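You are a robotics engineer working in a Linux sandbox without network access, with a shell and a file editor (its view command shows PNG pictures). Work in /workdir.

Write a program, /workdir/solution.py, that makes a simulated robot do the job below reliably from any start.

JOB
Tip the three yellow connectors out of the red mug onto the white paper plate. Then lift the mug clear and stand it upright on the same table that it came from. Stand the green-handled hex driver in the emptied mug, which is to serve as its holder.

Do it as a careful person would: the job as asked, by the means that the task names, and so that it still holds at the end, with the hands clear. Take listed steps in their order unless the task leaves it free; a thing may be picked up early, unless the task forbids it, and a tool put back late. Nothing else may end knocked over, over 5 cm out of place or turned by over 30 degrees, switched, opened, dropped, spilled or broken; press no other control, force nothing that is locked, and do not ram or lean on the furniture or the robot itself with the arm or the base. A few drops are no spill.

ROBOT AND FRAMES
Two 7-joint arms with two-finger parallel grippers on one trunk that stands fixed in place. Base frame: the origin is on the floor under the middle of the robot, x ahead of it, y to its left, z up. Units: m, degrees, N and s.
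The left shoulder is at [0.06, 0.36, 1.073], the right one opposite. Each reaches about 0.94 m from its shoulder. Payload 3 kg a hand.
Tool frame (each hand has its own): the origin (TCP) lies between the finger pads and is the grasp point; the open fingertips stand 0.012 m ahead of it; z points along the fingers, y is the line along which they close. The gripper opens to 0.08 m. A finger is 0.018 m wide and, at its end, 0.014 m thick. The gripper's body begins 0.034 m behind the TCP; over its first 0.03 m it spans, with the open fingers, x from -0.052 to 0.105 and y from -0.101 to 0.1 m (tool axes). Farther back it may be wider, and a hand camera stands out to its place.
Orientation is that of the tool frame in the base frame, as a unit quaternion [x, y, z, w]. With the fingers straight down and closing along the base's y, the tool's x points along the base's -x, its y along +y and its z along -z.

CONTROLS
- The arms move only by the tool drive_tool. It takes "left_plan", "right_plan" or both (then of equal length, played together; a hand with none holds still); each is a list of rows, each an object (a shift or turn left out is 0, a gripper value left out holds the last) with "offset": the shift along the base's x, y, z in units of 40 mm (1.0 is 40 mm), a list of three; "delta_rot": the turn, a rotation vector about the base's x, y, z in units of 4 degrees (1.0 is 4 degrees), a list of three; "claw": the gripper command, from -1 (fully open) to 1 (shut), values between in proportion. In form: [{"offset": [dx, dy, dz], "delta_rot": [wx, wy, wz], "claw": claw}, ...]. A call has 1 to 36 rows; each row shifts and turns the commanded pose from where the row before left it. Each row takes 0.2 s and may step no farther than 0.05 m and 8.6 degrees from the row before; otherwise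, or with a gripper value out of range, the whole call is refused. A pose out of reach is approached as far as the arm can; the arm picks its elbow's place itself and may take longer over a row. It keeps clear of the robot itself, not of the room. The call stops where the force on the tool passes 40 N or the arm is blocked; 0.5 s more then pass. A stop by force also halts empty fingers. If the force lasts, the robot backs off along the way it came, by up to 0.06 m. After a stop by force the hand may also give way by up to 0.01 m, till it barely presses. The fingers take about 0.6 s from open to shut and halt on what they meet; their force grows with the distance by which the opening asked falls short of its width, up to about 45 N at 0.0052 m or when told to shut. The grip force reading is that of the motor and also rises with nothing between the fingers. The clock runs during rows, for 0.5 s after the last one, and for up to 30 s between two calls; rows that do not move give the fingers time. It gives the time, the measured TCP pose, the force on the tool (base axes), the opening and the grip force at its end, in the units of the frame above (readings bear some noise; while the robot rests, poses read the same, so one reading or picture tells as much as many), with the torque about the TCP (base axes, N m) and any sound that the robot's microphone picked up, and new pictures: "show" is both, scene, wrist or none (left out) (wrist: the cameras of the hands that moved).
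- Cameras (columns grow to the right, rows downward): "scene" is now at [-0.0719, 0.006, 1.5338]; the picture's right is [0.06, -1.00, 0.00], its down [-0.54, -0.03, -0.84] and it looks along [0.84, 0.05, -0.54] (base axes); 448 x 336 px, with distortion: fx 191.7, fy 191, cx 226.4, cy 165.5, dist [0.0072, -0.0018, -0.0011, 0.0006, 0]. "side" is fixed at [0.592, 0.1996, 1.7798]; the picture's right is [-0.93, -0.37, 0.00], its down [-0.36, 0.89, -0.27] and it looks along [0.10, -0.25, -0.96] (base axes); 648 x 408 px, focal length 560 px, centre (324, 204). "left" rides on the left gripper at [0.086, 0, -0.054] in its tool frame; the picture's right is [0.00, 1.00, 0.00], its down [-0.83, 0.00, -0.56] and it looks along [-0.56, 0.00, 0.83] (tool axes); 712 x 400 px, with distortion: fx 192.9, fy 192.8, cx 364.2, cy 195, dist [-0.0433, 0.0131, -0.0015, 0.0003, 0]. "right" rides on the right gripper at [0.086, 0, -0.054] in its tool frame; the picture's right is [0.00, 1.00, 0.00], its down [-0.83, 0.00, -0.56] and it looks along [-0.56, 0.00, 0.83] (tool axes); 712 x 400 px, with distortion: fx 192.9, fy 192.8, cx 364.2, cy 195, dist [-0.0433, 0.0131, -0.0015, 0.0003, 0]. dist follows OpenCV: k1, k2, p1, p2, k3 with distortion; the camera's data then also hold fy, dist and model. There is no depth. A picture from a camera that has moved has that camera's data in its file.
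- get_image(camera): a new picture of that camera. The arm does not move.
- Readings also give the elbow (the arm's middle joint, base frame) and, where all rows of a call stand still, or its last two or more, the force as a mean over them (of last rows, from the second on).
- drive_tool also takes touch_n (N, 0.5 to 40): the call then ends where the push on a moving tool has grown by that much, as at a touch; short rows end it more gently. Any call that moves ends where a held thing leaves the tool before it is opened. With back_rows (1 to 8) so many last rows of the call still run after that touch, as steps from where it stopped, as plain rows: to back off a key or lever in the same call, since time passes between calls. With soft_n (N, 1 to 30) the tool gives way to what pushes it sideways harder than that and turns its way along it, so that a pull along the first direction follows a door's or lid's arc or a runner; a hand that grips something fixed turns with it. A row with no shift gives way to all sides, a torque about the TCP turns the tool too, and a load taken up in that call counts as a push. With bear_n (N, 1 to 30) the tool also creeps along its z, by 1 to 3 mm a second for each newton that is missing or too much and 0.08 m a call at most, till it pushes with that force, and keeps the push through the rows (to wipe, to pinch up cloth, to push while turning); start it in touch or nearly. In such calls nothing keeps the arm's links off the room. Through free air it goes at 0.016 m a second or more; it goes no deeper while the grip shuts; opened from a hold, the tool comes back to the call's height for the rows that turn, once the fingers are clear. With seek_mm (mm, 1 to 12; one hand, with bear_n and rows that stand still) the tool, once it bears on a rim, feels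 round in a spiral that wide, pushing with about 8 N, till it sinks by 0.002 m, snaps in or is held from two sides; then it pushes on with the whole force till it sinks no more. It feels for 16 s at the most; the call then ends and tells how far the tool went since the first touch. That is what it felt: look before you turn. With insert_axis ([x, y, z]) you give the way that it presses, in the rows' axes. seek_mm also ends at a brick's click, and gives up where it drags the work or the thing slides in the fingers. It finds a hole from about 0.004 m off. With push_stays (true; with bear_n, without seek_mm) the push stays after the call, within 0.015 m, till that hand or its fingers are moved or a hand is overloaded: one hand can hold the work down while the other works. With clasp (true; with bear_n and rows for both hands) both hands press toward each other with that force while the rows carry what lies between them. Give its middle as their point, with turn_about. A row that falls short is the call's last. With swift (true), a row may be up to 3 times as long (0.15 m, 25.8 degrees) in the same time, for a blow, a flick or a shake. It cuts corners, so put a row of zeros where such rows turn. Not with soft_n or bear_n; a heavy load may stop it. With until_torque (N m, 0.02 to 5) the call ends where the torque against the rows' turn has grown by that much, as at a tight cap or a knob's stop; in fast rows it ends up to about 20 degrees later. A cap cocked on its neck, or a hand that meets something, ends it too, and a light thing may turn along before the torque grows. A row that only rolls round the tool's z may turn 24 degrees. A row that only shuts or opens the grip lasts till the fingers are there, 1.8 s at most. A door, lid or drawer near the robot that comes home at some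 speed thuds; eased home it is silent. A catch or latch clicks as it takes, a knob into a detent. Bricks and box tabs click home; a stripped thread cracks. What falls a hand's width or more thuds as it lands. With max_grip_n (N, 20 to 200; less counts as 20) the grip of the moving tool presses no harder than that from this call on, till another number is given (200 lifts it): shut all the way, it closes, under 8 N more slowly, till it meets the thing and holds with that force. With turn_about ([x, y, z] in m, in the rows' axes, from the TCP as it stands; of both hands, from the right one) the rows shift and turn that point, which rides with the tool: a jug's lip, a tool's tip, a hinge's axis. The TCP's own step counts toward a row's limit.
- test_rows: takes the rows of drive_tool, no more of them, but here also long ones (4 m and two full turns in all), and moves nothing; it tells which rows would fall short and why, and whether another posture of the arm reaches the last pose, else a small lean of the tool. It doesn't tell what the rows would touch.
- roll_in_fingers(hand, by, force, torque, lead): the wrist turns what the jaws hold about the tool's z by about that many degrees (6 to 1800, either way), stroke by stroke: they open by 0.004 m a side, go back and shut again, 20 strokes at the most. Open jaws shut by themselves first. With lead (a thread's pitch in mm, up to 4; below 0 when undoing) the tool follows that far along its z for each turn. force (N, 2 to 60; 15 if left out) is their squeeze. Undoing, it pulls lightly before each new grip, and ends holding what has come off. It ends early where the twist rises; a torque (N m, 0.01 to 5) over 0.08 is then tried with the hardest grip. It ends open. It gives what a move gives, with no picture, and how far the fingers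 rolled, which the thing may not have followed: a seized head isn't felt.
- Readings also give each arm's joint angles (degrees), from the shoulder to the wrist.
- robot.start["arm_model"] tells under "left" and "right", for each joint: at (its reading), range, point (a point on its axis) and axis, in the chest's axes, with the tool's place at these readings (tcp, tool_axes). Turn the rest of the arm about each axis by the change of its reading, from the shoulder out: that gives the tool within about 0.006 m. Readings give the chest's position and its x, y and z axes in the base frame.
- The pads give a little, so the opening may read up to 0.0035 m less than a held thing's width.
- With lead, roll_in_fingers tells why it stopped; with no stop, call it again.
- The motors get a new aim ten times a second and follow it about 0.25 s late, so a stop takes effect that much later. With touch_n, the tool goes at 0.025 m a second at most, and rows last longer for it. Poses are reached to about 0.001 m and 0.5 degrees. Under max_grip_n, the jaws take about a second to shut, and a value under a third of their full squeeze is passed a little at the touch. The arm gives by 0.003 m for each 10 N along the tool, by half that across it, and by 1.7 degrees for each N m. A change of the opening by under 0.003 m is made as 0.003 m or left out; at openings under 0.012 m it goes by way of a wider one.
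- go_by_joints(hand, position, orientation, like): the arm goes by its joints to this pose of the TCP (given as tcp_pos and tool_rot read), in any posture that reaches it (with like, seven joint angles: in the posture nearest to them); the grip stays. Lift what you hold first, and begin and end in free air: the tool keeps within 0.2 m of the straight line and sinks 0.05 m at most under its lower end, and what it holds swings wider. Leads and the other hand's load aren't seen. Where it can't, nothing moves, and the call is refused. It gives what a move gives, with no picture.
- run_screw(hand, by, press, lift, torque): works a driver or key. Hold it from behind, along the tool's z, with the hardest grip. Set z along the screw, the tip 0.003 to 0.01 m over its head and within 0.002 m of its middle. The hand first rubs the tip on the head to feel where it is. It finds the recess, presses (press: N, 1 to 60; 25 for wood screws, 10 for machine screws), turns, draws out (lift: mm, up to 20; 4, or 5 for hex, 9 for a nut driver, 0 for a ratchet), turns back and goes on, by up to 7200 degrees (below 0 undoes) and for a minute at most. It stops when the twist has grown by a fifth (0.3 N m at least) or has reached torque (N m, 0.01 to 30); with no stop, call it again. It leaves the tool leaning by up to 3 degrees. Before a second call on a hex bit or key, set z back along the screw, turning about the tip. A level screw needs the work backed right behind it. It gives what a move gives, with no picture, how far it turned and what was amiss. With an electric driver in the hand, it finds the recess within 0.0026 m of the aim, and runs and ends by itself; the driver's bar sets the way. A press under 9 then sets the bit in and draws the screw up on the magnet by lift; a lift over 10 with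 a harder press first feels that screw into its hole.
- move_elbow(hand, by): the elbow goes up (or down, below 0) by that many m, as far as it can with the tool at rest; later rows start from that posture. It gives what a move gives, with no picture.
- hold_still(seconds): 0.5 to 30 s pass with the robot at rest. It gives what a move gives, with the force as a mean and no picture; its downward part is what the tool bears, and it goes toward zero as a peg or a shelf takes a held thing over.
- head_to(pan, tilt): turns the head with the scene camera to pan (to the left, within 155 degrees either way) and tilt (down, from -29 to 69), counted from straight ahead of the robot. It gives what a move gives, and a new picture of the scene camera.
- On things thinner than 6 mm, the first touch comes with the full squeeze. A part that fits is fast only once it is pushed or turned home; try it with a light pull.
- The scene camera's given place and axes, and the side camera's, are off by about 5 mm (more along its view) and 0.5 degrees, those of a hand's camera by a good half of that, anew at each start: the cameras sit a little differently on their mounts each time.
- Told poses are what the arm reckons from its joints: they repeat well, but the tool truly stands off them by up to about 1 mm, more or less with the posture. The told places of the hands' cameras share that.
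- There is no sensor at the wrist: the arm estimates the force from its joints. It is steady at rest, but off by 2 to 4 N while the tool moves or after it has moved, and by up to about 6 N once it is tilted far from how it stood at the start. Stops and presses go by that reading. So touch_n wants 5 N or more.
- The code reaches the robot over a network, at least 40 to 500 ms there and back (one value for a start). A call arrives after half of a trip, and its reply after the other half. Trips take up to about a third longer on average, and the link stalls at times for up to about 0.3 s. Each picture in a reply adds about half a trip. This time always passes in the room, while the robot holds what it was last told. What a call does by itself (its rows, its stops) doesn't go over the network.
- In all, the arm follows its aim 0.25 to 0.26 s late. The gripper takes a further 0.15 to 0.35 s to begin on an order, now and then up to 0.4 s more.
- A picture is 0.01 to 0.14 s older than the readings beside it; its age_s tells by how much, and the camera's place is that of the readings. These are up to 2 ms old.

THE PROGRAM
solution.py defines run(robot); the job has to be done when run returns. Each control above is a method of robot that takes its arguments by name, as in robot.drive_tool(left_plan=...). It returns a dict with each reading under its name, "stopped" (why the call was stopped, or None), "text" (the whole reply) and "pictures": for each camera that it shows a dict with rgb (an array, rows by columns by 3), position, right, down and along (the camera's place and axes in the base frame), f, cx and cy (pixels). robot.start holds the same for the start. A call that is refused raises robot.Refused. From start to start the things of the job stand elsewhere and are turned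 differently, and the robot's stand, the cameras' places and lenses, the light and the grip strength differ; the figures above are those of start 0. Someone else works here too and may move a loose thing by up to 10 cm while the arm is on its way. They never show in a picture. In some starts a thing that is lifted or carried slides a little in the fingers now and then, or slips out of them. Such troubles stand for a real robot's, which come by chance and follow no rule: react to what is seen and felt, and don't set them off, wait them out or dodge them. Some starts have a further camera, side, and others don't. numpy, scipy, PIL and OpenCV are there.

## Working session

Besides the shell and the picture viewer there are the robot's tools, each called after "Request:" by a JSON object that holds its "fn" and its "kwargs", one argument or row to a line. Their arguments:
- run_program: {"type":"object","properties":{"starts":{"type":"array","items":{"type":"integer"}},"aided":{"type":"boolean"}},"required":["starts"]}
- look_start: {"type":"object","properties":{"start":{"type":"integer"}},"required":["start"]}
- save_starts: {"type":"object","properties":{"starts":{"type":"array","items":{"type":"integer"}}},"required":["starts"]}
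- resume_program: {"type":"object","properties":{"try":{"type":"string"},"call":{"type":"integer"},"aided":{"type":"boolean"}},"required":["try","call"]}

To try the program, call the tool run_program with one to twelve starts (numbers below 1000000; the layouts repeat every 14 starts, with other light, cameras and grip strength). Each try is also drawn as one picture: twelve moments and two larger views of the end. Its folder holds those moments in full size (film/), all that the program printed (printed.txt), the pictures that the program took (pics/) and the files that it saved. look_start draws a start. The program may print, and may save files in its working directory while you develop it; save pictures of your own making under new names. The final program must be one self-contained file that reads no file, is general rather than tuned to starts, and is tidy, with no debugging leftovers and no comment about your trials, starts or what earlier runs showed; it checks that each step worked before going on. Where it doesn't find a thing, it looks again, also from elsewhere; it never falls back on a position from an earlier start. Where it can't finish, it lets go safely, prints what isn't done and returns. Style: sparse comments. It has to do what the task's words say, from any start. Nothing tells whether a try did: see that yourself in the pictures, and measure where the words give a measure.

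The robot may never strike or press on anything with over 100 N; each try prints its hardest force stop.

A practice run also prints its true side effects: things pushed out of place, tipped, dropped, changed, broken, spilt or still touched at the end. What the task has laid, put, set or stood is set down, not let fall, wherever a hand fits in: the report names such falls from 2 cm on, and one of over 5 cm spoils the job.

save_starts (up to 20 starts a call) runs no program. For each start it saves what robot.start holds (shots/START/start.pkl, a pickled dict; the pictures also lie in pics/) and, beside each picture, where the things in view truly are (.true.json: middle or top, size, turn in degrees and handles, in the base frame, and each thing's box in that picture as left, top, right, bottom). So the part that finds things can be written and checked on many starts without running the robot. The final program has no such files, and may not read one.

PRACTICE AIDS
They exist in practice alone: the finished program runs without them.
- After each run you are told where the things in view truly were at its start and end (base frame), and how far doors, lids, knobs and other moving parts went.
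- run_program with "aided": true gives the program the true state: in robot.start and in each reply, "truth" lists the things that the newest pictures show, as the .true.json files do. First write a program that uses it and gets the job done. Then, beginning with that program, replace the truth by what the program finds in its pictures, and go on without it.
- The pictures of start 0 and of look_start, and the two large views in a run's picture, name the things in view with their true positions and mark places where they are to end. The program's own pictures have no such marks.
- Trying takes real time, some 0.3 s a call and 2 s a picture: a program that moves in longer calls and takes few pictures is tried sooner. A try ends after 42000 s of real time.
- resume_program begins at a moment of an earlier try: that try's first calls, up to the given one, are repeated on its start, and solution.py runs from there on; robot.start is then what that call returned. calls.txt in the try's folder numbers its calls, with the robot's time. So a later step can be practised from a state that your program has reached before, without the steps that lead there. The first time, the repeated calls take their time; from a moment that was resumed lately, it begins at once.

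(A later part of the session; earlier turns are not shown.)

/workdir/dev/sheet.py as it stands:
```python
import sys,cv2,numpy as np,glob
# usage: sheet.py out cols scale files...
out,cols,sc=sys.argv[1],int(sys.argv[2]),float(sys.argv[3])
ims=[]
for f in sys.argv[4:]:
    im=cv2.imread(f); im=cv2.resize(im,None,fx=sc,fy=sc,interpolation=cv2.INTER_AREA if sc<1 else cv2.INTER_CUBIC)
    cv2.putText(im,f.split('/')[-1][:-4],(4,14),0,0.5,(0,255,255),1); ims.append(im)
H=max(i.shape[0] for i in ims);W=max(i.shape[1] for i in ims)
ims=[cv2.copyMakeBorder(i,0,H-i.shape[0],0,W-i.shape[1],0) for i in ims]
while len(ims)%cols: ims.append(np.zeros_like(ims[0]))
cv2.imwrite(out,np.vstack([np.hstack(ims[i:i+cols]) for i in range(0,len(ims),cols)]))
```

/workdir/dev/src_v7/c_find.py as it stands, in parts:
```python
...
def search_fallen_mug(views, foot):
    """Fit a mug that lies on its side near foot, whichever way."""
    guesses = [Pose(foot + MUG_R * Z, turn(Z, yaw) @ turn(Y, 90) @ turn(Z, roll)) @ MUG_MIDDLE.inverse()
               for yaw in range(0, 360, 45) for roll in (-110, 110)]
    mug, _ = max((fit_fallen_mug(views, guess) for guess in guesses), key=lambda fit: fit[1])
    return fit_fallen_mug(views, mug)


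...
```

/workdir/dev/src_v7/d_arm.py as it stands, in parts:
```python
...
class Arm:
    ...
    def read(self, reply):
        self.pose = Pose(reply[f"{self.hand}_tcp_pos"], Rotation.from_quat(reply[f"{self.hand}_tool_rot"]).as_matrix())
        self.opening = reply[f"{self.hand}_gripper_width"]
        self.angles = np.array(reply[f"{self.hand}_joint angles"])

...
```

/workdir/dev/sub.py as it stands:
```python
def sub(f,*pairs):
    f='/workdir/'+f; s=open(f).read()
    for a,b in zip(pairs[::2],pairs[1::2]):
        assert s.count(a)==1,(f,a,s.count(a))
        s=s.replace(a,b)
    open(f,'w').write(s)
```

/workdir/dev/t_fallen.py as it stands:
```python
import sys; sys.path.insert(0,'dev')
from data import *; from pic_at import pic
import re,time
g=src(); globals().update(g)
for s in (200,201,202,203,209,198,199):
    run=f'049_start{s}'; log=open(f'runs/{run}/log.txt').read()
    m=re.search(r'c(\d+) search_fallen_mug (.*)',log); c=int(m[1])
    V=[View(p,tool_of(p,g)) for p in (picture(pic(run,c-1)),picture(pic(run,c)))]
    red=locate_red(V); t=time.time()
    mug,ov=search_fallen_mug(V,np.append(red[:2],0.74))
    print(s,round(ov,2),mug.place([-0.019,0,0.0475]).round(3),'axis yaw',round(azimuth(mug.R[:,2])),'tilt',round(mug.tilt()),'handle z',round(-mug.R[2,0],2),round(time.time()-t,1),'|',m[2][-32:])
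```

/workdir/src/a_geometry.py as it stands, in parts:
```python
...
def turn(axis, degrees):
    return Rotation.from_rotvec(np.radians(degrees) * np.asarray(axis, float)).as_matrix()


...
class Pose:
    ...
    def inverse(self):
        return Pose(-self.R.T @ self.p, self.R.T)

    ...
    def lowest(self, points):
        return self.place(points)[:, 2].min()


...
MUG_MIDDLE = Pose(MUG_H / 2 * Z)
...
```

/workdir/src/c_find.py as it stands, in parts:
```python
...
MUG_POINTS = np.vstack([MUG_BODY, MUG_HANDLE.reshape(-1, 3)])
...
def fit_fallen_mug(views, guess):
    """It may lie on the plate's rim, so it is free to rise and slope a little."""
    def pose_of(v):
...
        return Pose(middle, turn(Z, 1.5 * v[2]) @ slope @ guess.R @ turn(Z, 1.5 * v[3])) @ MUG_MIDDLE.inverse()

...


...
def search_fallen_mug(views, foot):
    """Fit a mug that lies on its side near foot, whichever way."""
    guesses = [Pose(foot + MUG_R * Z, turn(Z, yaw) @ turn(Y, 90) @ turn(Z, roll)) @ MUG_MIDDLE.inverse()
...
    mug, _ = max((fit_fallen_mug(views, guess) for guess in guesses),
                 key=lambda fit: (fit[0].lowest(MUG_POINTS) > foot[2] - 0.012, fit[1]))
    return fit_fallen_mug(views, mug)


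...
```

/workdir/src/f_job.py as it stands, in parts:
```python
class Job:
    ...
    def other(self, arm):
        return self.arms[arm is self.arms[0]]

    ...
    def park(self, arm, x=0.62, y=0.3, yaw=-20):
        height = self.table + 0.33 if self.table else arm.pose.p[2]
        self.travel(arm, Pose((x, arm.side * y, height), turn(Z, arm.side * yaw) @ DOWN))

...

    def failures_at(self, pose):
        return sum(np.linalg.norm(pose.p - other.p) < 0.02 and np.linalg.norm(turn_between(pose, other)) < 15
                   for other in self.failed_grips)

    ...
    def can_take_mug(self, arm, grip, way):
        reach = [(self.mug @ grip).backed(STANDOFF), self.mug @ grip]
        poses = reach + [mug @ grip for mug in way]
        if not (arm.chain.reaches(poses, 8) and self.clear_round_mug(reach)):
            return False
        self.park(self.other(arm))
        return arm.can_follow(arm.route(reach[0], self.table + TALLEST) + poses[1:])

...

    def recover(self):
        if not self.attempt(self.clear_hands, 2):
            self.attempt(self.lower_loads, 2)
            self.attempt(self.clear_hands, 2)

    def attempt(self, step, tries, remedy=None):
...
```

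```bash
cd /workdir; for s in 199 201 200 209; do echo == $s; grep -A60 "DROPPED" runs/050_start$s/log.txt | grep "spot_mug\|plan_\|take_mug\|SETBACK\|put_mug\|test_rows\|STOP" | grep -v "empty_mug" | cut -c1-175 | sed -n 2,8p; done; sed -n 30,44p runs/050_start199/calls.txt | tr '\n' ';'
```

```text
== 199
38s c30 spot_mug [651, -35, 774] yaw -53 tilt 85 | err [-4, -3, -2] true yaw 125.0 tilt 89 (5.1)
38s c31 plan_move ('left', 'p [36, -6, 84] z [-0.07 -0.37 -0.93] x [ 0.16  0.91 -0.37]', np.float64(9.495079056858692e-17)) 
61s c46 take_mug table 0.7403 w 0.006 force 23.8 (1.6)
67s c53 put_mug SETBACK the left arm fell short: 
68s c54 put_mug SETBACK the left arm fell short: 
68s c54 clear_hands SETBACK the left arm fell short: 
69s c55 put_mug SETBACK the left arm fell short: 
== 201
42s c32 spot_mug [717, -138, 778] yaw -30 tilt 86 | err [-2, -2, 2] true yaw 142.0 tilt 85 (5.0)
42s c33 plan_move ('right', 'p [-64, 0, 70] z [ 0.84  0.   -0.54] x [0.54 0.   0.84]', np.float64(-2.9569704938409177e-14)) 
64s c48 take_mug table 0.7401 w 0.0141 force 31.1 (1.5)
78s c59 put_mug SETBACK the right arm fell short: 
90s c64   STOP stopped in row 9 (right hand): the force on the tool changed by as much as was asked; the commanded 
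96s c66 put_mug done 
114s c71 spot_mug [658, -30, 740] yaw 0 tilt 0 | err [-2, -1, 1] true yaw -180.0 tilt 0 
== 200
41s c32 spot_mug [814, -274, 772] yaw 4 tilt 88 | err [-25, 3, 19] true yaw -2.0 tilt 89 (5.3)
41s c32 plan_move SETBACK no arm can get at the mug
41s c34 spot_mug [813, -274, 772] yaw 3 tilt 88 | err [-27, 3, 19] true yaw -2.0 tilt 89 (5.2)
41s c35 plan_move ('right', 'p [-64, 0, 70] z [ 0.84  0.   -0.54] x [0.54 0.   0.84]', np.float64(1.8871199754690342e-14)) 
70s c45 take_mug SETBACK the mug is not where it was
83s c51 spot_mug [815, -274, 770] yaw 5 tilt 87 | err [-24, 3, 18] true yaw -2.0 tilt 89 (5.2)
83s c51 plan_move SETBACK no arm can get at the mug
== 209
42s c32 spot_mug [815, -309, 776] yaw -11 tilt 89 | err [-25, 6, 22] true yaw -14.0 tilt 89 (5.5)
42s c33 plan_move ('right', 'p [-64, 0, 70] z [ 0.94  0.   -0.34] x [0.34 0.   0.94]', np.float64(-29.999999999999993)) 
68s c46 take_mug SETBACK the fingers missed the mug
79s c52 spot_mug [817, -308, 776] yaw -9 tilt 89 | err [-25, 6, 22] true yaw -14.0 tilt 89 (5.5)
79s c53 plan_move ('right', 'p [-64, 0, 70] z [ 0.94  0.   -0.34] x [0.34 0.   0.94]', np.float64(-30.000000000000004)) 
106s c66 take_mug SETBACK the fingers missed the mug
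117s c72 spot_mug [815, -308, 777] yaw -9 tilt 88 | err [-27, 6, 23] true yaw -14.0 tilt 89 (6.4)
30 38.2 s get_image;31 43.5 s test_rows;32 44.9 s drive_tool;33 50.0 s drive_tool;34 50.1 s get_image;35 51.2 s drive_tool;36 52.9 s drive_tool;37 53.0 s get_image;38 54.6 s drive_tool;39 54.7 s get_image;40 56.8 s drive_tool;41 56.9 s get_image;42 57.9 s drive_tool;43 58.0 s get_image;44 59.6 s drive_tool;
```

```bash
cd /workdir; python3 dev/sheet.py view/s50.png 3 0.9 runs/050_start199/film/0[468]* runs/050_start202/film/0[468]*
```

```text
(no output)
```

View /workdir/view/s50.png

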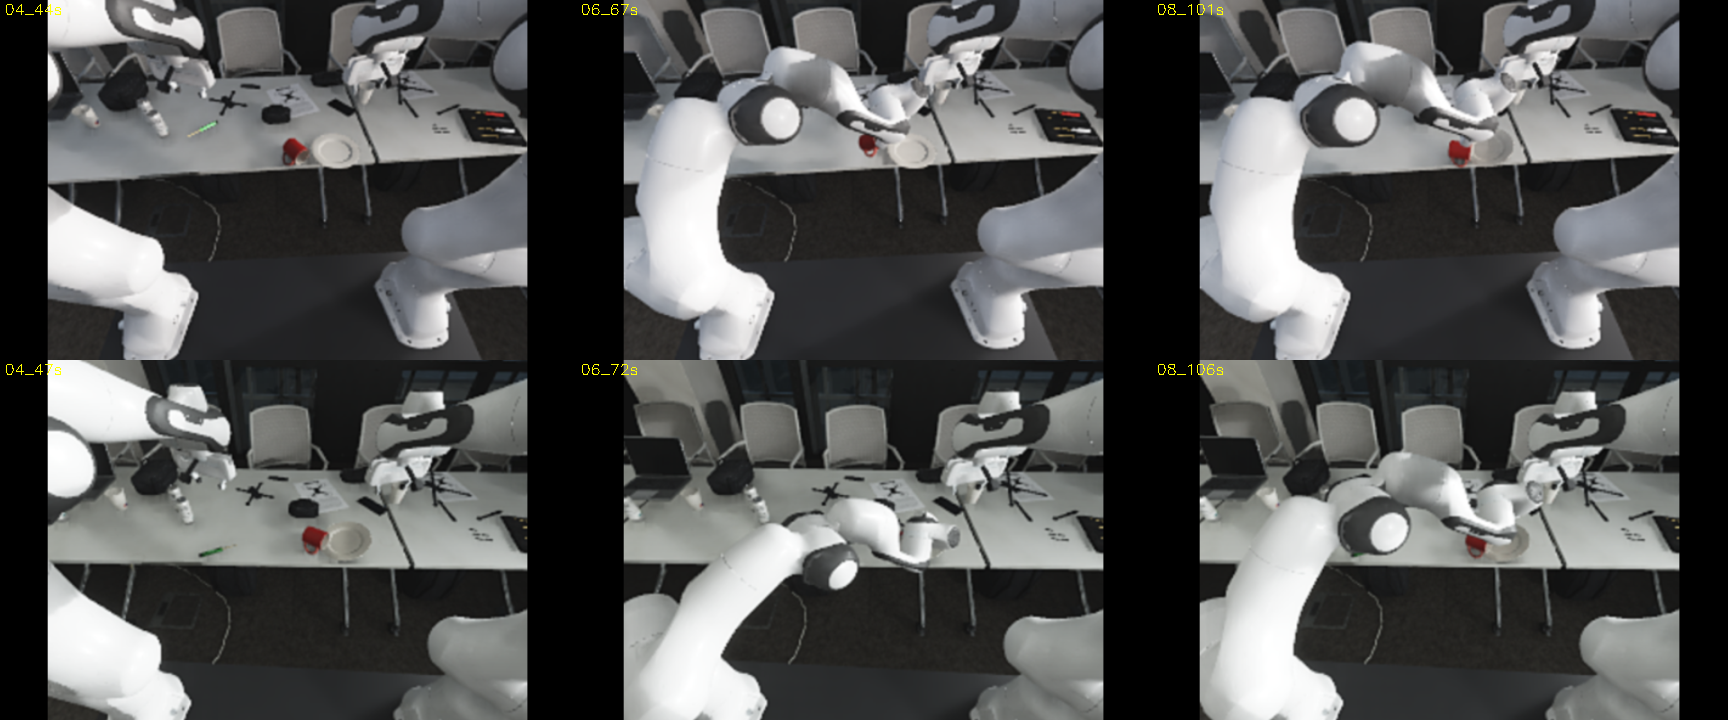

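```bash
cd /workdir; python3 - <<'E'
import sys; sys.path.insert(0,'dev')
from sub import sub
sub('src/c_find.py','''    """It may lie on the plate's rim, so it is free to rise and slope a little."""
    def pose_of(v):
''','''    """It may rise and slope a little on the plate's rim, and roll till its handle meets the table."""
    rolled = np.degrees(np.arctan2(guess.R[2, 1], -guess.R[2, 0]))

    def pose_of(v):
''','''        return Pose(middle, turn(Z, 1.5 * v[2]) @ slope @ guess.R @ turn(Z, 1.5 * v[3])) @ MUG_MIDDLE.inverse()
''','''        roll = turn(Z, np.clip(rolled + 1.5 * v[3], -116, 116) - rolled)
        return Pose(middle, turn(Z, 1.5 * v[2]) @ slope @ guess.R @ roll) @ MUG_MIDDLE.inverse()
''','''    mug, _ = max((fit_fallen_mug(views, guess) for guess in guesses),
                 key=lambda fit: (fit[0].lowest(MUG_POINTS) > foot[2] - 0.012, fit[1]))
''','''    mug, _ = max((fit_fallen_mug(views, guess) for guess in guesses), key=lambda fit: fit[1])
''')
sub('src/f_job.py','''    def failures_at(self, pose):
''','''    def make_way(self, arm):
        if self.other(arm).load is None:
            self.park(self.other(arm), 0.5, 0.5, 0)

    def failures_at(self, pose):
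''','''        self.park(self.other(arm))
        return arm.can_follow''','''        self.make_way(arm)
        return arm.can_follow''',
'''    def recover(self):
''','''    def recover(self):
        for arm in self.arms:
            if arm.wary:
                self.attempt(lambda: self.make_way(arm), 1)
''')
E
python3 - <<'E'
import re
s=open('/workdir/dev/t_fallen.py').read()
s=s.replace("for s in (200,201,202,203,209,198,199):\n    run=f'049_start{s}'","for s in ('049_start200','049_start201','049_start202','049_start198','050_start200','050_start209','050_start199'):\n    run=s")
open('/workdir/dev/t_fallen.py','w').write(s)
E
python3 dev/t_fallen.py | cut -c1-100
```

```text
049_start200 0.79 [ 0.693 -0.215  0.801] axis yaw -104 tilt 84 handle z 0.96 4.6 | 35] true yaw 138.
049_start201 0.73 [ 0.718 -0.167  0.799] axis yaw -92 tilt 87 handle z 0.99 4.7 | 34] true yaw 144.0
049_start202 0.78 [ 0.653 -0.079  0.771] axis yaw -124 tilt 84 handle z -0.44 5.8 | -1] true yaw 149
049_start198 0.81 [ 0.635 -0.089  0.769] axis yaw -124 tilt 87 handle z -0.43 5.1 |  0] true yaw 146
050_start200 0.81 [ 0.799 -0.227  0.791] axis yaw 91 tilt 89 handle z 0.81 4.9 |  19] true yaw -2.0 
050_start209 0.83 [ 0.814 -0.263  0.791] axis yaw 79 tilt 89 handle z 0.73 4.8 | 22] true yaw -14.0 
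050_start199 0.82 [ 0.6   -0.048  0.771] axis yaw -145 tilt 85 handle z -0.44 5.0 | -2] true yaw 125
```

```bash
cd /workdir && ls && cat build.sh && wc -l src/*.py && ls runs | tail -20
```

```text
build.sh
dev
pics
runs
shots
solution.py
src
start0
view
#!/bin/bash
cd /workdir; cat src/*.py > solution.py; for x in "$@"; do cat dev/$x.py >> solution.py; done; python3 -m py_compile solution.py && wc -l solution.py; rm -rf __pycache__
  107 src/a_geometry.py
   98 src/b_view.py
  330 src/c_find.py
  154 src/d_arm.py
   92 src/e_poses.py
  614 src/f_job.py
 1395 total
048_start202
048_start204
048_start205
048_start206
048_start210
048_start211
049_start198
049_start199
049_start200
049_start201
049_start202
049_start203
049_start205
049_start209
050_start199
050_start200
050_start201
050_start202
050_start203
050_start209
```

```bash
cd /workdir && cat src/a_*.py src/b_*.py
```

```text
"""Tip the connectors from the mug onto the plate, stand the mug down, stand the hex driver in it."""
import itertools

import cv2
import numpy as np
from scipy.optimize import least_squares, minimize
from scipy.spatial import cKDTree
from scipy.spatial.transform import Rotation

X, Y, Z = np.eye(3)
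DOWN = np.diag([-1.0, 1.0, -1.0])

# Mug frame: origin under the middle of its foot, z toward the mouth, handle toward -x.
MUG_R, MUG_H, MUG_FLOOR, MOUTH_R = 0.039, 0.095, 0.007, 0.0365
HANDLE = np.array([(-0.040, 0.072), (-0.046, 0.077), (-0.054, 0.079), (-0.065, 0.075), (-0.0715, 0.065),
                   (-0.073, 0.055), (-0.070, 0.042), (-0.061, 0.026), (-0.051, 0.019), (-0.039, 0.015)])
HANDLE_TOP, LOOP_HEIGHT = (-0.0635, 0, 0.0705), 0.06
PLATE_R, PLATE_H, WELL_R = 0.11, 0.018, 0.065
PILE_HEIGHT = 0.0155  # above a connector that lies flat on the plate, below the top of a second one
CONNECTORS, CONNECTOR_TOP, CONNECTOR_SIDE = 3, 235, 85  # mm^2 of yellow
TALLEST, CARRY_HEIGHT, STANDOFF, HOVER, BRINK = 0.15, 0.03, 0.075, 0.11, 94

# Driver frame: origin in the middle of its green grip, x toward the tip.
GRIP_R, GRIP_LENGTH, BUTT, TIP = 0.0085, 0.085, -0.0525, 0.1195

# Tool frame.
CAMERA = np.array([0.086, 0.0, -0.054])
OPEN, AJAR, SHUT, FINGERTIP = 0.08, 0.04, 0.001, 0.0125
STRAIGHT_ELBOW, LEVEL_TOOL = 30.0, 100.0
BODY = [((-0.027, 0.027), (-0.105, 0.105), (-0.11, -0.034)),
        ((0.075, 0.115), (-0.02, 0.02), (-0.08, -0.045)),
        ((-0.05, 0.05), (-0.05, 0.05), (-0.25, -0.11))]

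# The left hand's x, y and yaw for looking over the table; the right hand mirrors them.
LOOKOUTS = [(0.5, 0.3, 0), (0.5, 0.18, 0), (0.7, 0.22, -10), (0.5, 0.45, 0), (0.6, 0.5, 45)]


def turn(axis, degrees):
    return Rotation.from_rotvec(np.radians(degrees) * np.asarray(axis, float)).as_matrix()


def unit(vector):
    return vector / np.linalg.norm(vector)


def heading(degrees):
    return turn(Z, degrees)[:, 0]


def azimuth(vector):
    return np.degrees(np.arctan2(vector[1], vector[0]))


def wrap(degrees, middle=0.0):
    return (degrees - middle + 180) % 360 - 180 + middle


def turn_between(first, second):
    return Rotation.from_matrix(second.R @ first.R.T).as_rotvec(degrees=True)


def flat_distance(a, b):
    return np.linalg.norm((np.asarray(a) - b)[..., :2], axis=-1)


def circle(radius, height=0.0, count=48):
    angles = np.linspace(0, 2 * np.pi, count, endpoint=False)
    return np.stack([radius * np.cos(angles), radius * np.sin(angles), np.full(count, height)], 1)


def box(spans, spacing=1.0):
    ticks = [np.linspace(low, high, int(abs(high - low) / spacing) + 2) for low, high in spans]
    return np.array(list(itertools.product(*ticks)))


class Pose:
    def __init__(self, position, rotation=np.eye(3)):
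        self.p, self.R = np.array(position, float), rotation

    def __matmul__(self, other):
        return Pose(self.place(other.p), self.R @ other.R)

    def __add__(self, shift):
        return Pose(self.p + shift, self.R)

    def place(self, points):
        return np.asarray(points) @ self.R.T + self.p

    def inverse(self):
        return Pose(-self.R.T @ self.p, self.R.T)

    def backed(self, distance):
        return self + -distance * self.R[:, 2]

    def tilt(self):
        return np.degrees(np.arccos(np.clip(self.R[2, 2], -1, 1)))

    def lowest(self, points):
        return self.place(points)[:, 2].min()


FINGERS = box([(-0.009, 0.009), (-AJAR / 2 - 0.014, AJAR / 2 + 0.014), (-0.03, FINGERTIP)], 0.02)
HOUSING = np.vstack([box(spans, 0.025) for spans in BODY])
HAND = np.vstack([FINGERS, HOUSING])
MUG_MIDDLE = Pose(MUG_H / 2 * Z)
CONNECTOR_POINTS = box([(-0.008, 0.008), (-0.008, 0.008), (0, 0.008)])
DRIVER_POINTS = np.linspace(BUTT, TIP, 18)[:, None] * X


class View:
    """A white-balanced picture (white is 1) with its camera, and the hand that carries it, if any."""

    def __init__(self, picture, tool=None, opening=0.08, mount_error=np.zeros(3)):
        rgb = cv2.GaussianBlur(picture["rgb"].astype(np.float32), (0, 0), 0.6)
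        pale = rgb[(np.ptp(rgb, axis=2) < 0.3 * rgb.max(2)) & (rgb.max(2) < 250)]
        level = pale.mean(1)
        self.rgb = rgb / np.median(pale[level > 0.6 * np.percentile(level, 97)], axis=0)
        self.grey = self.rgb.mean(2)
        self.axes = np.array([picture["right"], picture["down"], picture["along"]], float)
        self.focal = np.array([picture["f"], picture.get("fy", picture["f"])])
        self.centre = np.array([picture["cx"], picture["cy"]])
        self.lens = np.array(picture.get("dist", np.zeros(5)), float)
        self.eye = np.array(picture["position"], float)
        self.tool = tool
        self.open = np.ones(self.grey.shape, np.float32)
        if tool is not None:
            self.eye += tool.R @ mount_error
            self.hide_hand(opening)

    def hide_hand(self, opening):
        parts = [box(BODY[0], 0.02) * [0.8, 1, 1]]
        for side in (-1, 1):
            inner = side * opening / 2
            parts.append(box([(-0.01, 0.01), (inner, inner + side * 0.015), (-0.007, 0.013)]))
            parts.append(box([(-0.011, 0.011), (inner + side * 0.008, inner + side * 0.026), (-0.036, -0.005)]))
        for part in parts:
            self.open[self.outline(self.tool.place(part))] = 0

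    def outline(self, points):
        pixels = self.project(points)
        pixels = pixels[np.abs(pixels).max(1) < 2000].round().astype(np.int32)
        mask = np.zeros(self.grey.shape, np.uint8)
        if len(pixels):
            cv2.fillConvexPoly(mask, cv2.convexHull(pixels), 1)
        return mask > 0

    def project(self, points):
        local = (np.asarray(points) - self.eye) @ self.axes.T
        depth = np.maximum(local[..., 2], 1e-4)
        x, y = local[..., 0] / depth, local[..., 1] / depth
        k1, k2, p1, p2, k3 = self.lens
        r2 = np.minimum(x * x + y * y, 5.0)
        gain = 1 + r2 * (k1 + r2 * (k2 + r2 * k3))
        xy = np.clip(x * y, -2.5, 2.5)
        bent = np.stack([x * gain + 2 * p1 * xy + p2 * (r2 + 2 * np.minimum(x * x, 5.0)),
                         y * gain + 2 * p2 * xy + p1 * (r2 + 2 * np.minimum(y * y, 5.0))], -1)
        return np.clip(bent * self.focal + self.centre, -3000, 3000)

    def ray(self, pixel):
        raw = ((np.asarray(pixel, float) - self.centre) / self.focal).reshape(1, 1, 2)
        return unit(np.append(cv2.undistortPoints(raw, np.eye(3), self.lens), 1) @ self.axes)

    def on_level(self, pixel, height):
        ray = self.ray(pixel)
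        return self.eye + ray * (height - self.eye[2]) / min(ray[2], -1e-3)

    def sample(self, image, points):
        pixels = self.project(points).astype(np.float32)
        rows = pixels.reshape(-1, pixels.shape[-2], 2)
        values = cv2.remap(image.astype(np.float32), rows, None, cv2.INTER_LINEAR)
        return values.reshape(pixels.shape[:-1] + image.shape[2:])

    def red(self):
        r, g, b = np.moveaxis(self.rgb, 2, 0)
        return (r > 1.7 * np.maximum(g, b)) & (r - np.maximum(g, b) > 0.12)

    def redness(self):
        """Share of each pixel that is red, scaled by the strongest red near it."""
        r, g, b = np.moveaxis(self.rgb, 2, 0)
        chroma = np.maximum(r - g - np.abs(g - b) - 0.02, 0)
        strongest = np.maximum(cv2.dilate(chroma, np.ones((5, 5))), 0.12)
        return np.clip(2.2 * chroma / strongest - 0.55, 0, 1)

    def green(self):
        r, g, b = np.moveaxis(self.rgb, 2, 0)
        return (g - np.maximum(r, b) > 0.025 + 0.13 * g) & (self.open > 0)

    def yellow(self, purity=0.38):
        r, g, b = np.moveaxis(self.rgb, 2, 0)
        return (g - b > 0.02 + purity * g) & (g > 0.58 * r) & (g < 1.02 * r) & (self.open > 0)

    def bare(self):
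        """Where the picture shows a pale, even surface, as the table's is."""
        smooth = cv2.GaussianBlur(self.grey, (0, 0), 0.8)
        slope = np.hypot(cv2.Sobel(smooth, -1, 1, 0), cv2.Sobel(smooth, -1, 0, 1)) / 8
        busy = (slope > 0.04 * smooth) | (smooth < 0.35) | (np.ptp(self.rgb, axis=2) > 0.3 * smooth)
        busy = cv2.morphologyEx(busy.astype(np.uint8), cv2.MORPH_CLOSE, np.ones((13, 13)))
        return (busy == 0) & (self.open > 0)


def blobs(mask, least):
    """Area and middle pixel of each patch of a mask, the largest first."""
    _, _, stats, middles = cv2.connectedComponentsWithStats(mask.astype(np.uint8))
    found = [(area, middle) for area, middle in zip(stats[1:, 4], middles[1:]) if area >= least]
    return sorted(found, key=lambda blob: -blob[0])
```

```bash
cd /workdir && cat src/c_*.py
```

```text
def mount_error(view):
    """How far a hand's camera sits off its told place, from the outline of the open finger pads."""
    outline = np.array([(0.0106, 0.0479, 0.0086), (0.0106, 0.04, 0.0086), (-0.0078, 0.04, 0.0086),
                        (-0.0078, 0.04, -0.005), (-0.0078, 0.0479, -0.005), (0.0106, 0.0479, -0.005)])
    pads = np.array([outline, outline * [1, -1, 1]])

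    def cost(millimetres, gap):
        corners = view.project(view.tool.place(pads - millimetres / 1000))
        edges = np.roll(corners, -1, 1) - corners
        out = edges[..., ::-1] * [1, -1] / np.linalg.norm(edges, axis=2, keepdims=True)
        out *= np.sign(((corners - corners.mean(1, keepdims=True)) * out).sum(2, keepdims=True))
        points = corners[:, :, None] + np.linspace(0.15, 0.85, 8)[:, None] * edges[:, :, None]
        outer, inner = (cv2.remap(view.grey, (points + step * out[:, :, None]).reshape(12, 8, 2).astype(np.float32),
                                  None, cv2.INTER_LINEAR) for step in (gap, -gap))
        return -((outer - inner) / (outer + inner + 0.1)).mean(1) @ np.tile([1, 0.3, 0.3, 1, 1, 1], 2)

    rough = min(box([(-8, 8)] * 3, 2.1), key=lambda shift: cost(shift, 2.5))
    fit = minimize(cost, rough, args=(1.5,), method="Nelder-Mead",
                   options={"initial_simplex": rough + np.eye(4, 3), "xatol": 0.05, "fatol": 1e-3})
    return fit.x / 1000 if fit.fun < -1.5 else np.zeros(3)


def handle_rings():
    along = np.gradient(HANDLE, axis=0)
    across = along[:, ::-1] * [1, -1] / np.linalg.norm(along, axis=1, keepdims=True)
    section = circle(1, count=10)
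    flat = HANDLE[:, None] + 0.0042 * section[None, :, :1] * across[:, None]
    return np.stack([flat[..., 0], np.tile(0.0072 * section[:, 1], (len(HANDLE), 1)), flat[..., 1]], -1)


MUG_BODY = np.vstack([circle(MUG_R - 0.006), circle(MUG_R - 0.001, 0.006), circle(MUG_R, MUG_H)])
MUG_HANDLE = handle_rings()
MUG_POINTS = np.vstack([MUG_BODY, MUG_HANDLE.reshape(-1, 3)])


def draw_mug(view, mug, corner, shape):
    """The red parts of a mug at this pose, as they would show in a window of the picture."""
    canvas = np.zeros((shape[0] * 3, shape[1] * 3), np.uint8)

    def pixels(points):
        return ((view.project(mug.place(points)) - corner + 0.5) * 3 - 0.5).round().astype(np.int32)

    rings = pixels(MUG_HANDLE)
    for part in [pixels(MUG_BODY)] + [np.vstack(pair) for pair in zip(rings, rings[1:])]:
        cv2.fillConvexPoly(canvas, cv2.convexHull(part), 255)
    eye = mug.inverse().place(view.eye) - MUG_H * Z
    if eye[2] > 0:
        red_rim = min(MUG_R - MOUTH_R, 0.0005 + 2.3 * np.linalg.norm(eye) / view.focal[0])
        cv2.fillConvexPoly(canvas, cv2.convexHull(pixels(circle(MUG_R - red_rim, MUG_H))), 0)
    return cv2.resize(canvas, shape[::-1], interpolation=cv2.INTER_AREA).astype(np.float32) / 255


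def fit_mug(views, pose_of, count, stiffness=0.0):
    """Fit pose_of(count numbers, in mm or degrees) to the red in the views; also gives the overlap, 0 to 1."""
    windows = []
    for view in views:
        pixels = view.project(pose_of(np.zeros(count)).place(MUG_POINTS))
        low = np.maximum(pixels.min(0) - 25, 0).astype(int)
        high = np.minimum(pixels.max(0) + 25, view.grey.shape[::-1]).astype(int)
        if (high - low).min() > 30:
            crop = np.s_[low[1]:high[1], low[0]:high[0]]
            windows.append((view, low, view.redness()[crop] * view.open[crop], view.open[crop]))
    numbers = np.zeros(count)
    if not windows:
        return pose_of(numbers), 0.0

    def pairs(values):
        return [(draw_mug(view, pose_of(values), low, red.shape) * free, red) for view, low, red, free in windows]

    def misfit(values, blur):
        parts = [cv2.GaussianBlur(drawn - red, (0, 0), blur)[::2, ::2].ravel() for drawn, red in pairs(values)]
        return np.concatenate(parts + [stiffness * values])

    for blur in (5.0, 2.5, 1.2):
        def slopes(values, blur):
            return np.stack([misfit(values + step, blur) - misfit(values - step, blur)
                             for step in 0.5 * np.eye(count)], 1)

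        numbers = least_squares(misfit, numbers, slopes, args=(blur,), x_scale=5.0, ftol=2e-3, max_nfev=10).x
    both = pairs(numbers)
    union = sum(np.maximum(*pair).sum() for pair in both)
    return pose_of(numbers), sum(np.minimum(*pair).sum() for pair in both) / max(union, 1)


def fit_standing_mug(views, guess, free_height=False):
    def pose_of(v):
        return Pose(guess.p + np.array([v[0], v[1], v[3] if free_height else 0]) / 1000, turn(Z, 1.5 * v[2]) @ guess.R)

    return fit_mug(views, pose_of, 4 if free_height else 3)


def fit_fallen_mug(views, guess):
    """It may rise and slope a little on the plate's rim, and roll till its handle meets the table."""
    rolled = np.degrees(np.arctan2(guess.R[2, 1], -guess.R[2, 0]))

    def pose_of(v):
        middle = (guess @ MUG_MIDDLE).p + np.array([v[0], v[1], 0.2 * v[4]]) / 1000
        slope = turn(unit(np.cross(Z, guess.R[:, 2])), 0.15 * v[5])
        roll = turn(Z, np.clip(rolled + 1.5 * v[3], -116, 116) - rolled)
        return Pose(middle, turn(Z, 1.5 * v[2]) @ slope @ guess.R @ roll) @ MUG_MIDDLE.inverse()

    return fit_mug(views, pose_of, 6, stiffness=0.04)


def refit_mug(views, mug, free_height=False):
    return fit_fallen_mug(views, mug) if mug.tilt() > 1 else fit_standing_mug(views, mug, free_height)


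def swung_poses(view, guess):
    """Where to seek a held mug: as it was, swung toward the camera till its rim lies on red, or sagging."""
    yield guess
    gaps = cv2.distanceTransform((view.redness() < 0.5).astype(np.uint8), cv2.DIST_L2, 3)
    swung = [Pose(np.zeros(3), turn(Y, swing)) @ guess for swing in range(0, 70, 3)]
    shifts = box([(-0.015, 0.015), (-0.004, 0.004), (-0.015, 0.015)], 0.0041)
    rims = np.array([pose.place(circle(MUG_R, MUG_H, 24)) + shifts[:, None] for pose in swung])
    scores = view.sample(np.exp(-gaps / 6), view.tool.place(rims)).mean(2)
    swing, shift = np.unravel_index(scores.argmax(), scores.shape)
    yield swung[swing] + shifts[shift]
    for swing in (-20, -40, 20, -60):
        yield Pose(np.zeros(3), turn(Y, swing)) @ guess


def fit_held_mug(view, guess):
    """A mug between the pads shifts and turns mainly in their plane."""
    def pose_of(v):
        slide = Pose(np.array([v[0], 0.3 * v[1], v[2]]) / 1000,
                     Rotation.from_rotvec([0.3 * v[3], v[4], 0.3 * v[5]], degrees=True).as_matrix())
        return view.tool @ slide @ seed

    fits = []
    for seed in swung_poses(view, guess):
        fits.append(fit_mug([view], pose_of, 6, stiffness=0.05))
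        if fits[-1][1] > 0.65:
            break
    mug, overlap = max(fits, key=lambda fit: fit[1])
    return view.tool.inverse() @ mug, overlap


def mug_hooked(view):
    """With its handle round the shut fingers, the mug hides their dark pads."""
    pads = view.tool.place(box([(0.01, 0.01), (-0.003, 0.003), (-0.003, 0.006)], 0.002))
    return view.sample(view.red() | (view.grey > 0.6), pads).mean() > 0.6


def locate_red(views):
    """The place where the lines of sight to mug-sized red patches meet."""
    sights = [(view, view.ray(pixel), area) for view in views for area, pixel in blobs(view.red(), 25)[:3]]
    best, most = None, 0.0
    for (a, ray_a, _), (b, ray_b, _) in itertools.combinations(sights, 2):
        if a is b or abs(ray_a @ ray_b) > 0.98:
            continue
        reach = np.linalg.lstsq(np.stack([ray_a, -ray_b], 1), b.eye - a.eye, rcond=None)[0]
        point = (a.eye + reach[0] * ray_a + b.eye + reach[1] * ray_b) / 2
        areas = [area * ((point - view.eye) @ view.axes[2] / view.focal[0]) ** 2 for view, ray, area in sights
                 if np.linalg.norm(np.cross(point - view.eye, ray)) < 0.025]
        if reach.min() > 0.1 and len(areas) > 1 and sum(np.minimum(areas, 0.005)) > max(most, 0.002):
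            best, most = point, sum(np.minimum(areas, 0.005))
    return best


def search_mug(views, foot, free_height=False):
    """Fit a standing mug near foot with its handle tried all round."""
    mug, _ = max((fit_standing_mug(views, Pose(foot, turn(Z, yaw)), free_height) for yaw in range(0, 360, 60)),
                 key=lambda fit: fit[1])
    return fit_standing_mug(views, mug, free_height)


def search_fallen_mug(views, foot):
    """Fit a mug that lies on its side near foot, whichever way."""
    guesses = [Pose(foot + MUG_R * Z, turn(Z, yaw) @ turn(Y, 90) @ turn(Z, roll)) @ MUG_MIDDLE.inverse()
               for yaw in range(0, 360, 45) for roll in (-110, 0, 110)]
    mug, _ = max((fit_fallen_mug(views, guess) for guess in guesses), key=lambda fit: fit[1])
    return fit_fallen_mug(views, mug)


def level_grid(middle, half, step):
    ticks = np.arange(-half, half + step / 2, step)
    return middle + ticks[None, :, None] * X + ticks[:, None, None] * Y


def find_plate(views, table, near, within):
    """The middle of the plate, from its round rim and well, and how clearly they show (0 to 1)."""
    step, total, seen = 0.002, 0.0, 0.0
    for radius, height, weight in ((PLATE_R, PLATE_H, 1.0), (0.077, 0.013, 0.4), (WELL_R, 0.004, 0.4)):
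        grid = level_grid(np.append(near[:2], table + height), within + PLATE_R + 0.01, step)
        spokes = level_grid(np.zeros(3), radius + 3 * step - radius % step, step)
        ring = np.exp(-((np.linalg.norm(spokes, axis=2) - radius) / 0.002) ** 2)
        ring *= weight / ring.sum()
        twice = 2 * np.arctan2(spokes[..., 1], spokes[..., 0])
        for view in views:
            grey = cv2.GaussianBlur(view.sample(view.grey, grid), (0, 0), 0.8)
            usable = cv2.erode((view.sample(view.open, grid) > 0.99).astype(np.float32), np.ones((5, 5)))
            gx, gy = cv2.Sobel(grey, -1, 1, 0) / 8, cv2.Sobel(grey, -1, 0, 1) / 8
            scale = usable / (gx * gx + gy * gy + 0.012 ** 2)
            total = total + cv2.filter2D((gx * gx - gy * gy) * scale, -1, ring * np.cos(twice))
            total = total + cv2.filter2D(2 * gx * gy * scale, -1, ring * np.sin(twice))
            seen = seen + cv2.filter2D(usable, -1, ring)
    score = total / np.maximum(seen, 0.8 * len(views) ** 0.7) * (flat_distance(grid, near) <= within)
    best = np.unravel_index(score.argmax(), score.shape)
    return np.append(grid[best][:2], table), score[best]


def green_bar(view, plane, half):
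    """The driver's grip in the xy plane of a pose: its two ends, its width and how much of it shows green."""
    step = 0.001
    grid = level_grid(np.zeros(3), half, step)
    green = (view.sample(view.green(), plane.place(grid)) > 0.5).astype(np.uint8)
    count, labels = cv2.connectedComponents(cv2.dilate(green, np.ones((29, 29))))
    if count < 2:
        return None
    points = grid[(labels == np.bincount(labels[green > 0]).argmax()) & (green > 0)]
    if len(points) < 250:
        return None
    middle, size, angle = cv2.minAreaRect((points[:, :2] * 1000).astype(np.float32))
    along = plane.R @ heading(angle if size[0] > size[1] else angle + 90)
    middle = plane.place(np.append(middle, 0) / 1000)
    sight = view.eye - middle
    overhang = GRIP_R * (sight @ along) / abs(sight @ plane.R[:, 2])
    return middle + 0.6 * overhang * along, along, max(size) / 1000 - abs(overhang), min(size) / 1000


def find_driver(view, table):
    """The lying driver's pose: origin in the middle of its green grip, x toward its tip."""
    for _, pixel in blobs(view.green(), 12)[:4]:
        bar = green_bar(view, Pose(view.on_level(pixel, table + GRIP_R)), 0.11)
        if bar is None:
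            continue
        middle, along, length, width = bar
        if abs(length - GRIP_LENGTH) > 0.018 or width > 0.045:
            continue
        ends = [Pose(middle, turn(Z, azimuth(way))) for way in (along, -along)]
        return max(ends, key=lambda driver: tip_evidence(view, driver))
    return None


def tip_evidence(view, driver):
    """Grows where a dark cap lies behind the grip and a thin brass shaft ahead of it."""
    half = GRIP_LENGTH / 2
    cap = box([(-half - 0.009, -half - 0.004), (-0.004, 0.004), (0, 0.002)], 0.002)
    shaft = np.linspace(half + 0.015, half + 0.07, 20)[:, None] * X
    colours = view.sample(view.rgb, driver.place(shaft + np.linspace(-0.012, 0.012, 25)[:, None, None] * Y))
    brass = (colours[..., 0] - colours[..., 2]).mean(1)
    return 4 * (brass[7:-7].max() - np.median(brass)) - np.median(view.sample(view.grey, driver.place(cap)))


def driver_lies_at(view, driver):
    """Glare may whiten a face of the grip, so any green across it counts."""
    lines = np.linspace(-0.035, 0.035, 24)[:, None, None] * X + np.linspace(-0.011, 0.011, 23)[:, None] * Y
    shown = view.sample(view.open, driver.place(lines)).mean(1) > 0.5
    return (view.sample(view.green(), driver.place(lines)) > 0.5).any(1)[shown].sum() >= 0.22 * shown.sum()


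def measure_held_driver(view, tool, guess):
    """The driver's pose in the tool frame, as another camera sees it in the plane of the pads."""
    plane = tool @ Pose(guess.p, turn(X, 90))
    bar = green_bar(view, plane, 0.08)
    if bar is None or abs(bar[2] - GRIP_LENGTH) > 0.014 or bar[3] > 0.032:
        return None
    along = tool.R.T @ bar[1]
    along *= np.sign(along @ guess.R[:, 0])
    return pinched(Pose(tool.inverse().place(bar[0]), np.stack([along, guess.R[:, 1], guess.R[:, 2]], 1)))


def pinched(driver):
    """A driver's pose in the tool frame once the shut pads have drawn it into their plane."""
    along, across = unit(driver.R[:, 0] * [1, 0, 1]), Y * np.sign(driver.R[1, 1])
    return Pose(driver.p * [1, 0, 1], np.stack([along, across, np.cross(along, across)], 1))


def driver_stands_in(views, mug):
    """Whether all views show green at one place well above the mug's mouth."""
    space = np.vstack([level_grid(mug.p + (MUG_H + height) * Z, 0.08, 0.002) for height in (0.025, 0.032, 0.039)])
    return np.all([view.sample(view.green(), space) > 0.5 for view in views], axis=0).sum() > 20


def yellow_in_mug(view, mug):
    """In the shade of the mug, yellow shows as a dull brown."""
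    mouth = view.outline(mug.place(circle(MOUTH_R - 0.003, MUG_H)))
    return bool(blobs(view.yellow(purity=0.16) & mouth, 0.004 * mouth.sum() + 4))


def find_connectors(view, plate):
    """The places of the yellow patches on and round the plate, and how many connectors each is worth."""
    grid = level_grid(plate + 0.01 * Z, 0.24, 0.001)
    patches = (view.sample(view.yellow(), grid) > 0.5).astype(np.uint8)
    patches = cv2.morphologyEx(patches, cv2.MORPH_CLOSE, np.ones((3, 3)))
    patches = cv2.morphologyEx(patches, cv2.MORPH_OPEN, np.ones((5, 5)))
    single = CONNECTOR_TOP + CONNECTOR_SIDE * flat_distance(view.eye, plate) / (view.eye[2] - plate[2])
    return [(grid[round(row), round(column)], max(round(area / single), 1))
            for area, (column, row) in blobs(patches, 0.25 * single) if area < 5 * single]


class Clutter:
    """What may stand on the table round a thing: all that the views do not show in front of bare table."""

    def __init__(self, views, table, thing, known=np.zeros((0, 3))):
        grid = level_grid(np.append(thing.mean(0)[:2], table), 0.32, 0.008)
        masks = [np.dstack([view.bare(), view.open]) for view in views]

        def clear(height):
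            votes, voters = np.sum([view.sample(mask, grid + height * Z) > 0.5 for view, mask in zip(views, masks)],
                                   axis=0).transpose(2, 0, 1)
            return 3 * votes > voters

        bare = clear(0.0) | (cKDTree(np.vstack([thing, known])[:, :2]).query(grid[..., :2])[0] < 0.035)
        wide = cv2.morphologyEx(clear(0.0).astype(np.uint8), cv2.MORPH_OPEN, np.ones((5, 5)))
        wide[len(wide) // 2, len(wide) // 2] = 1
        top = cv2.fillConvexPoly(np.zeros_like(wide), cv2.convexHull(cv2.findNonZero(wide)), 1)
        top[[0, -1]] = 0
        self.beyond = cKDTree(grid[top == 0][:, :2])
        self.covered = cKDTree(np.vstack([grid[~bare | (top == 0)], known])[:, :2])
        standing = cv2.morphologyEx((~bare).astype(np.uint8) & top, cv2.MORPH_OPEN, np.ones((3, 3))) > 0
        points = [known]
        for height in np.arange(0.008, TALLEST, 0.008):
            standing &= ~clear(height)
            if height > 0.03:
                points.append(grid[standing] + height * Z)
        self.things = cKDTree(np.vstack(points))

    def room(self, points):
        return self.things.query(points, distance_upper_bound=0.06)[0].min(initial=0.06)

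    def inside(self, point):
        return self.beyond.query(point[:2])[0]

    def margin(self, points):
        """How much bare table there is round these points, seen from above."""
        return self.covered.query(np.reshape(points, (-1, 3))[:, :2])[0].min()
```

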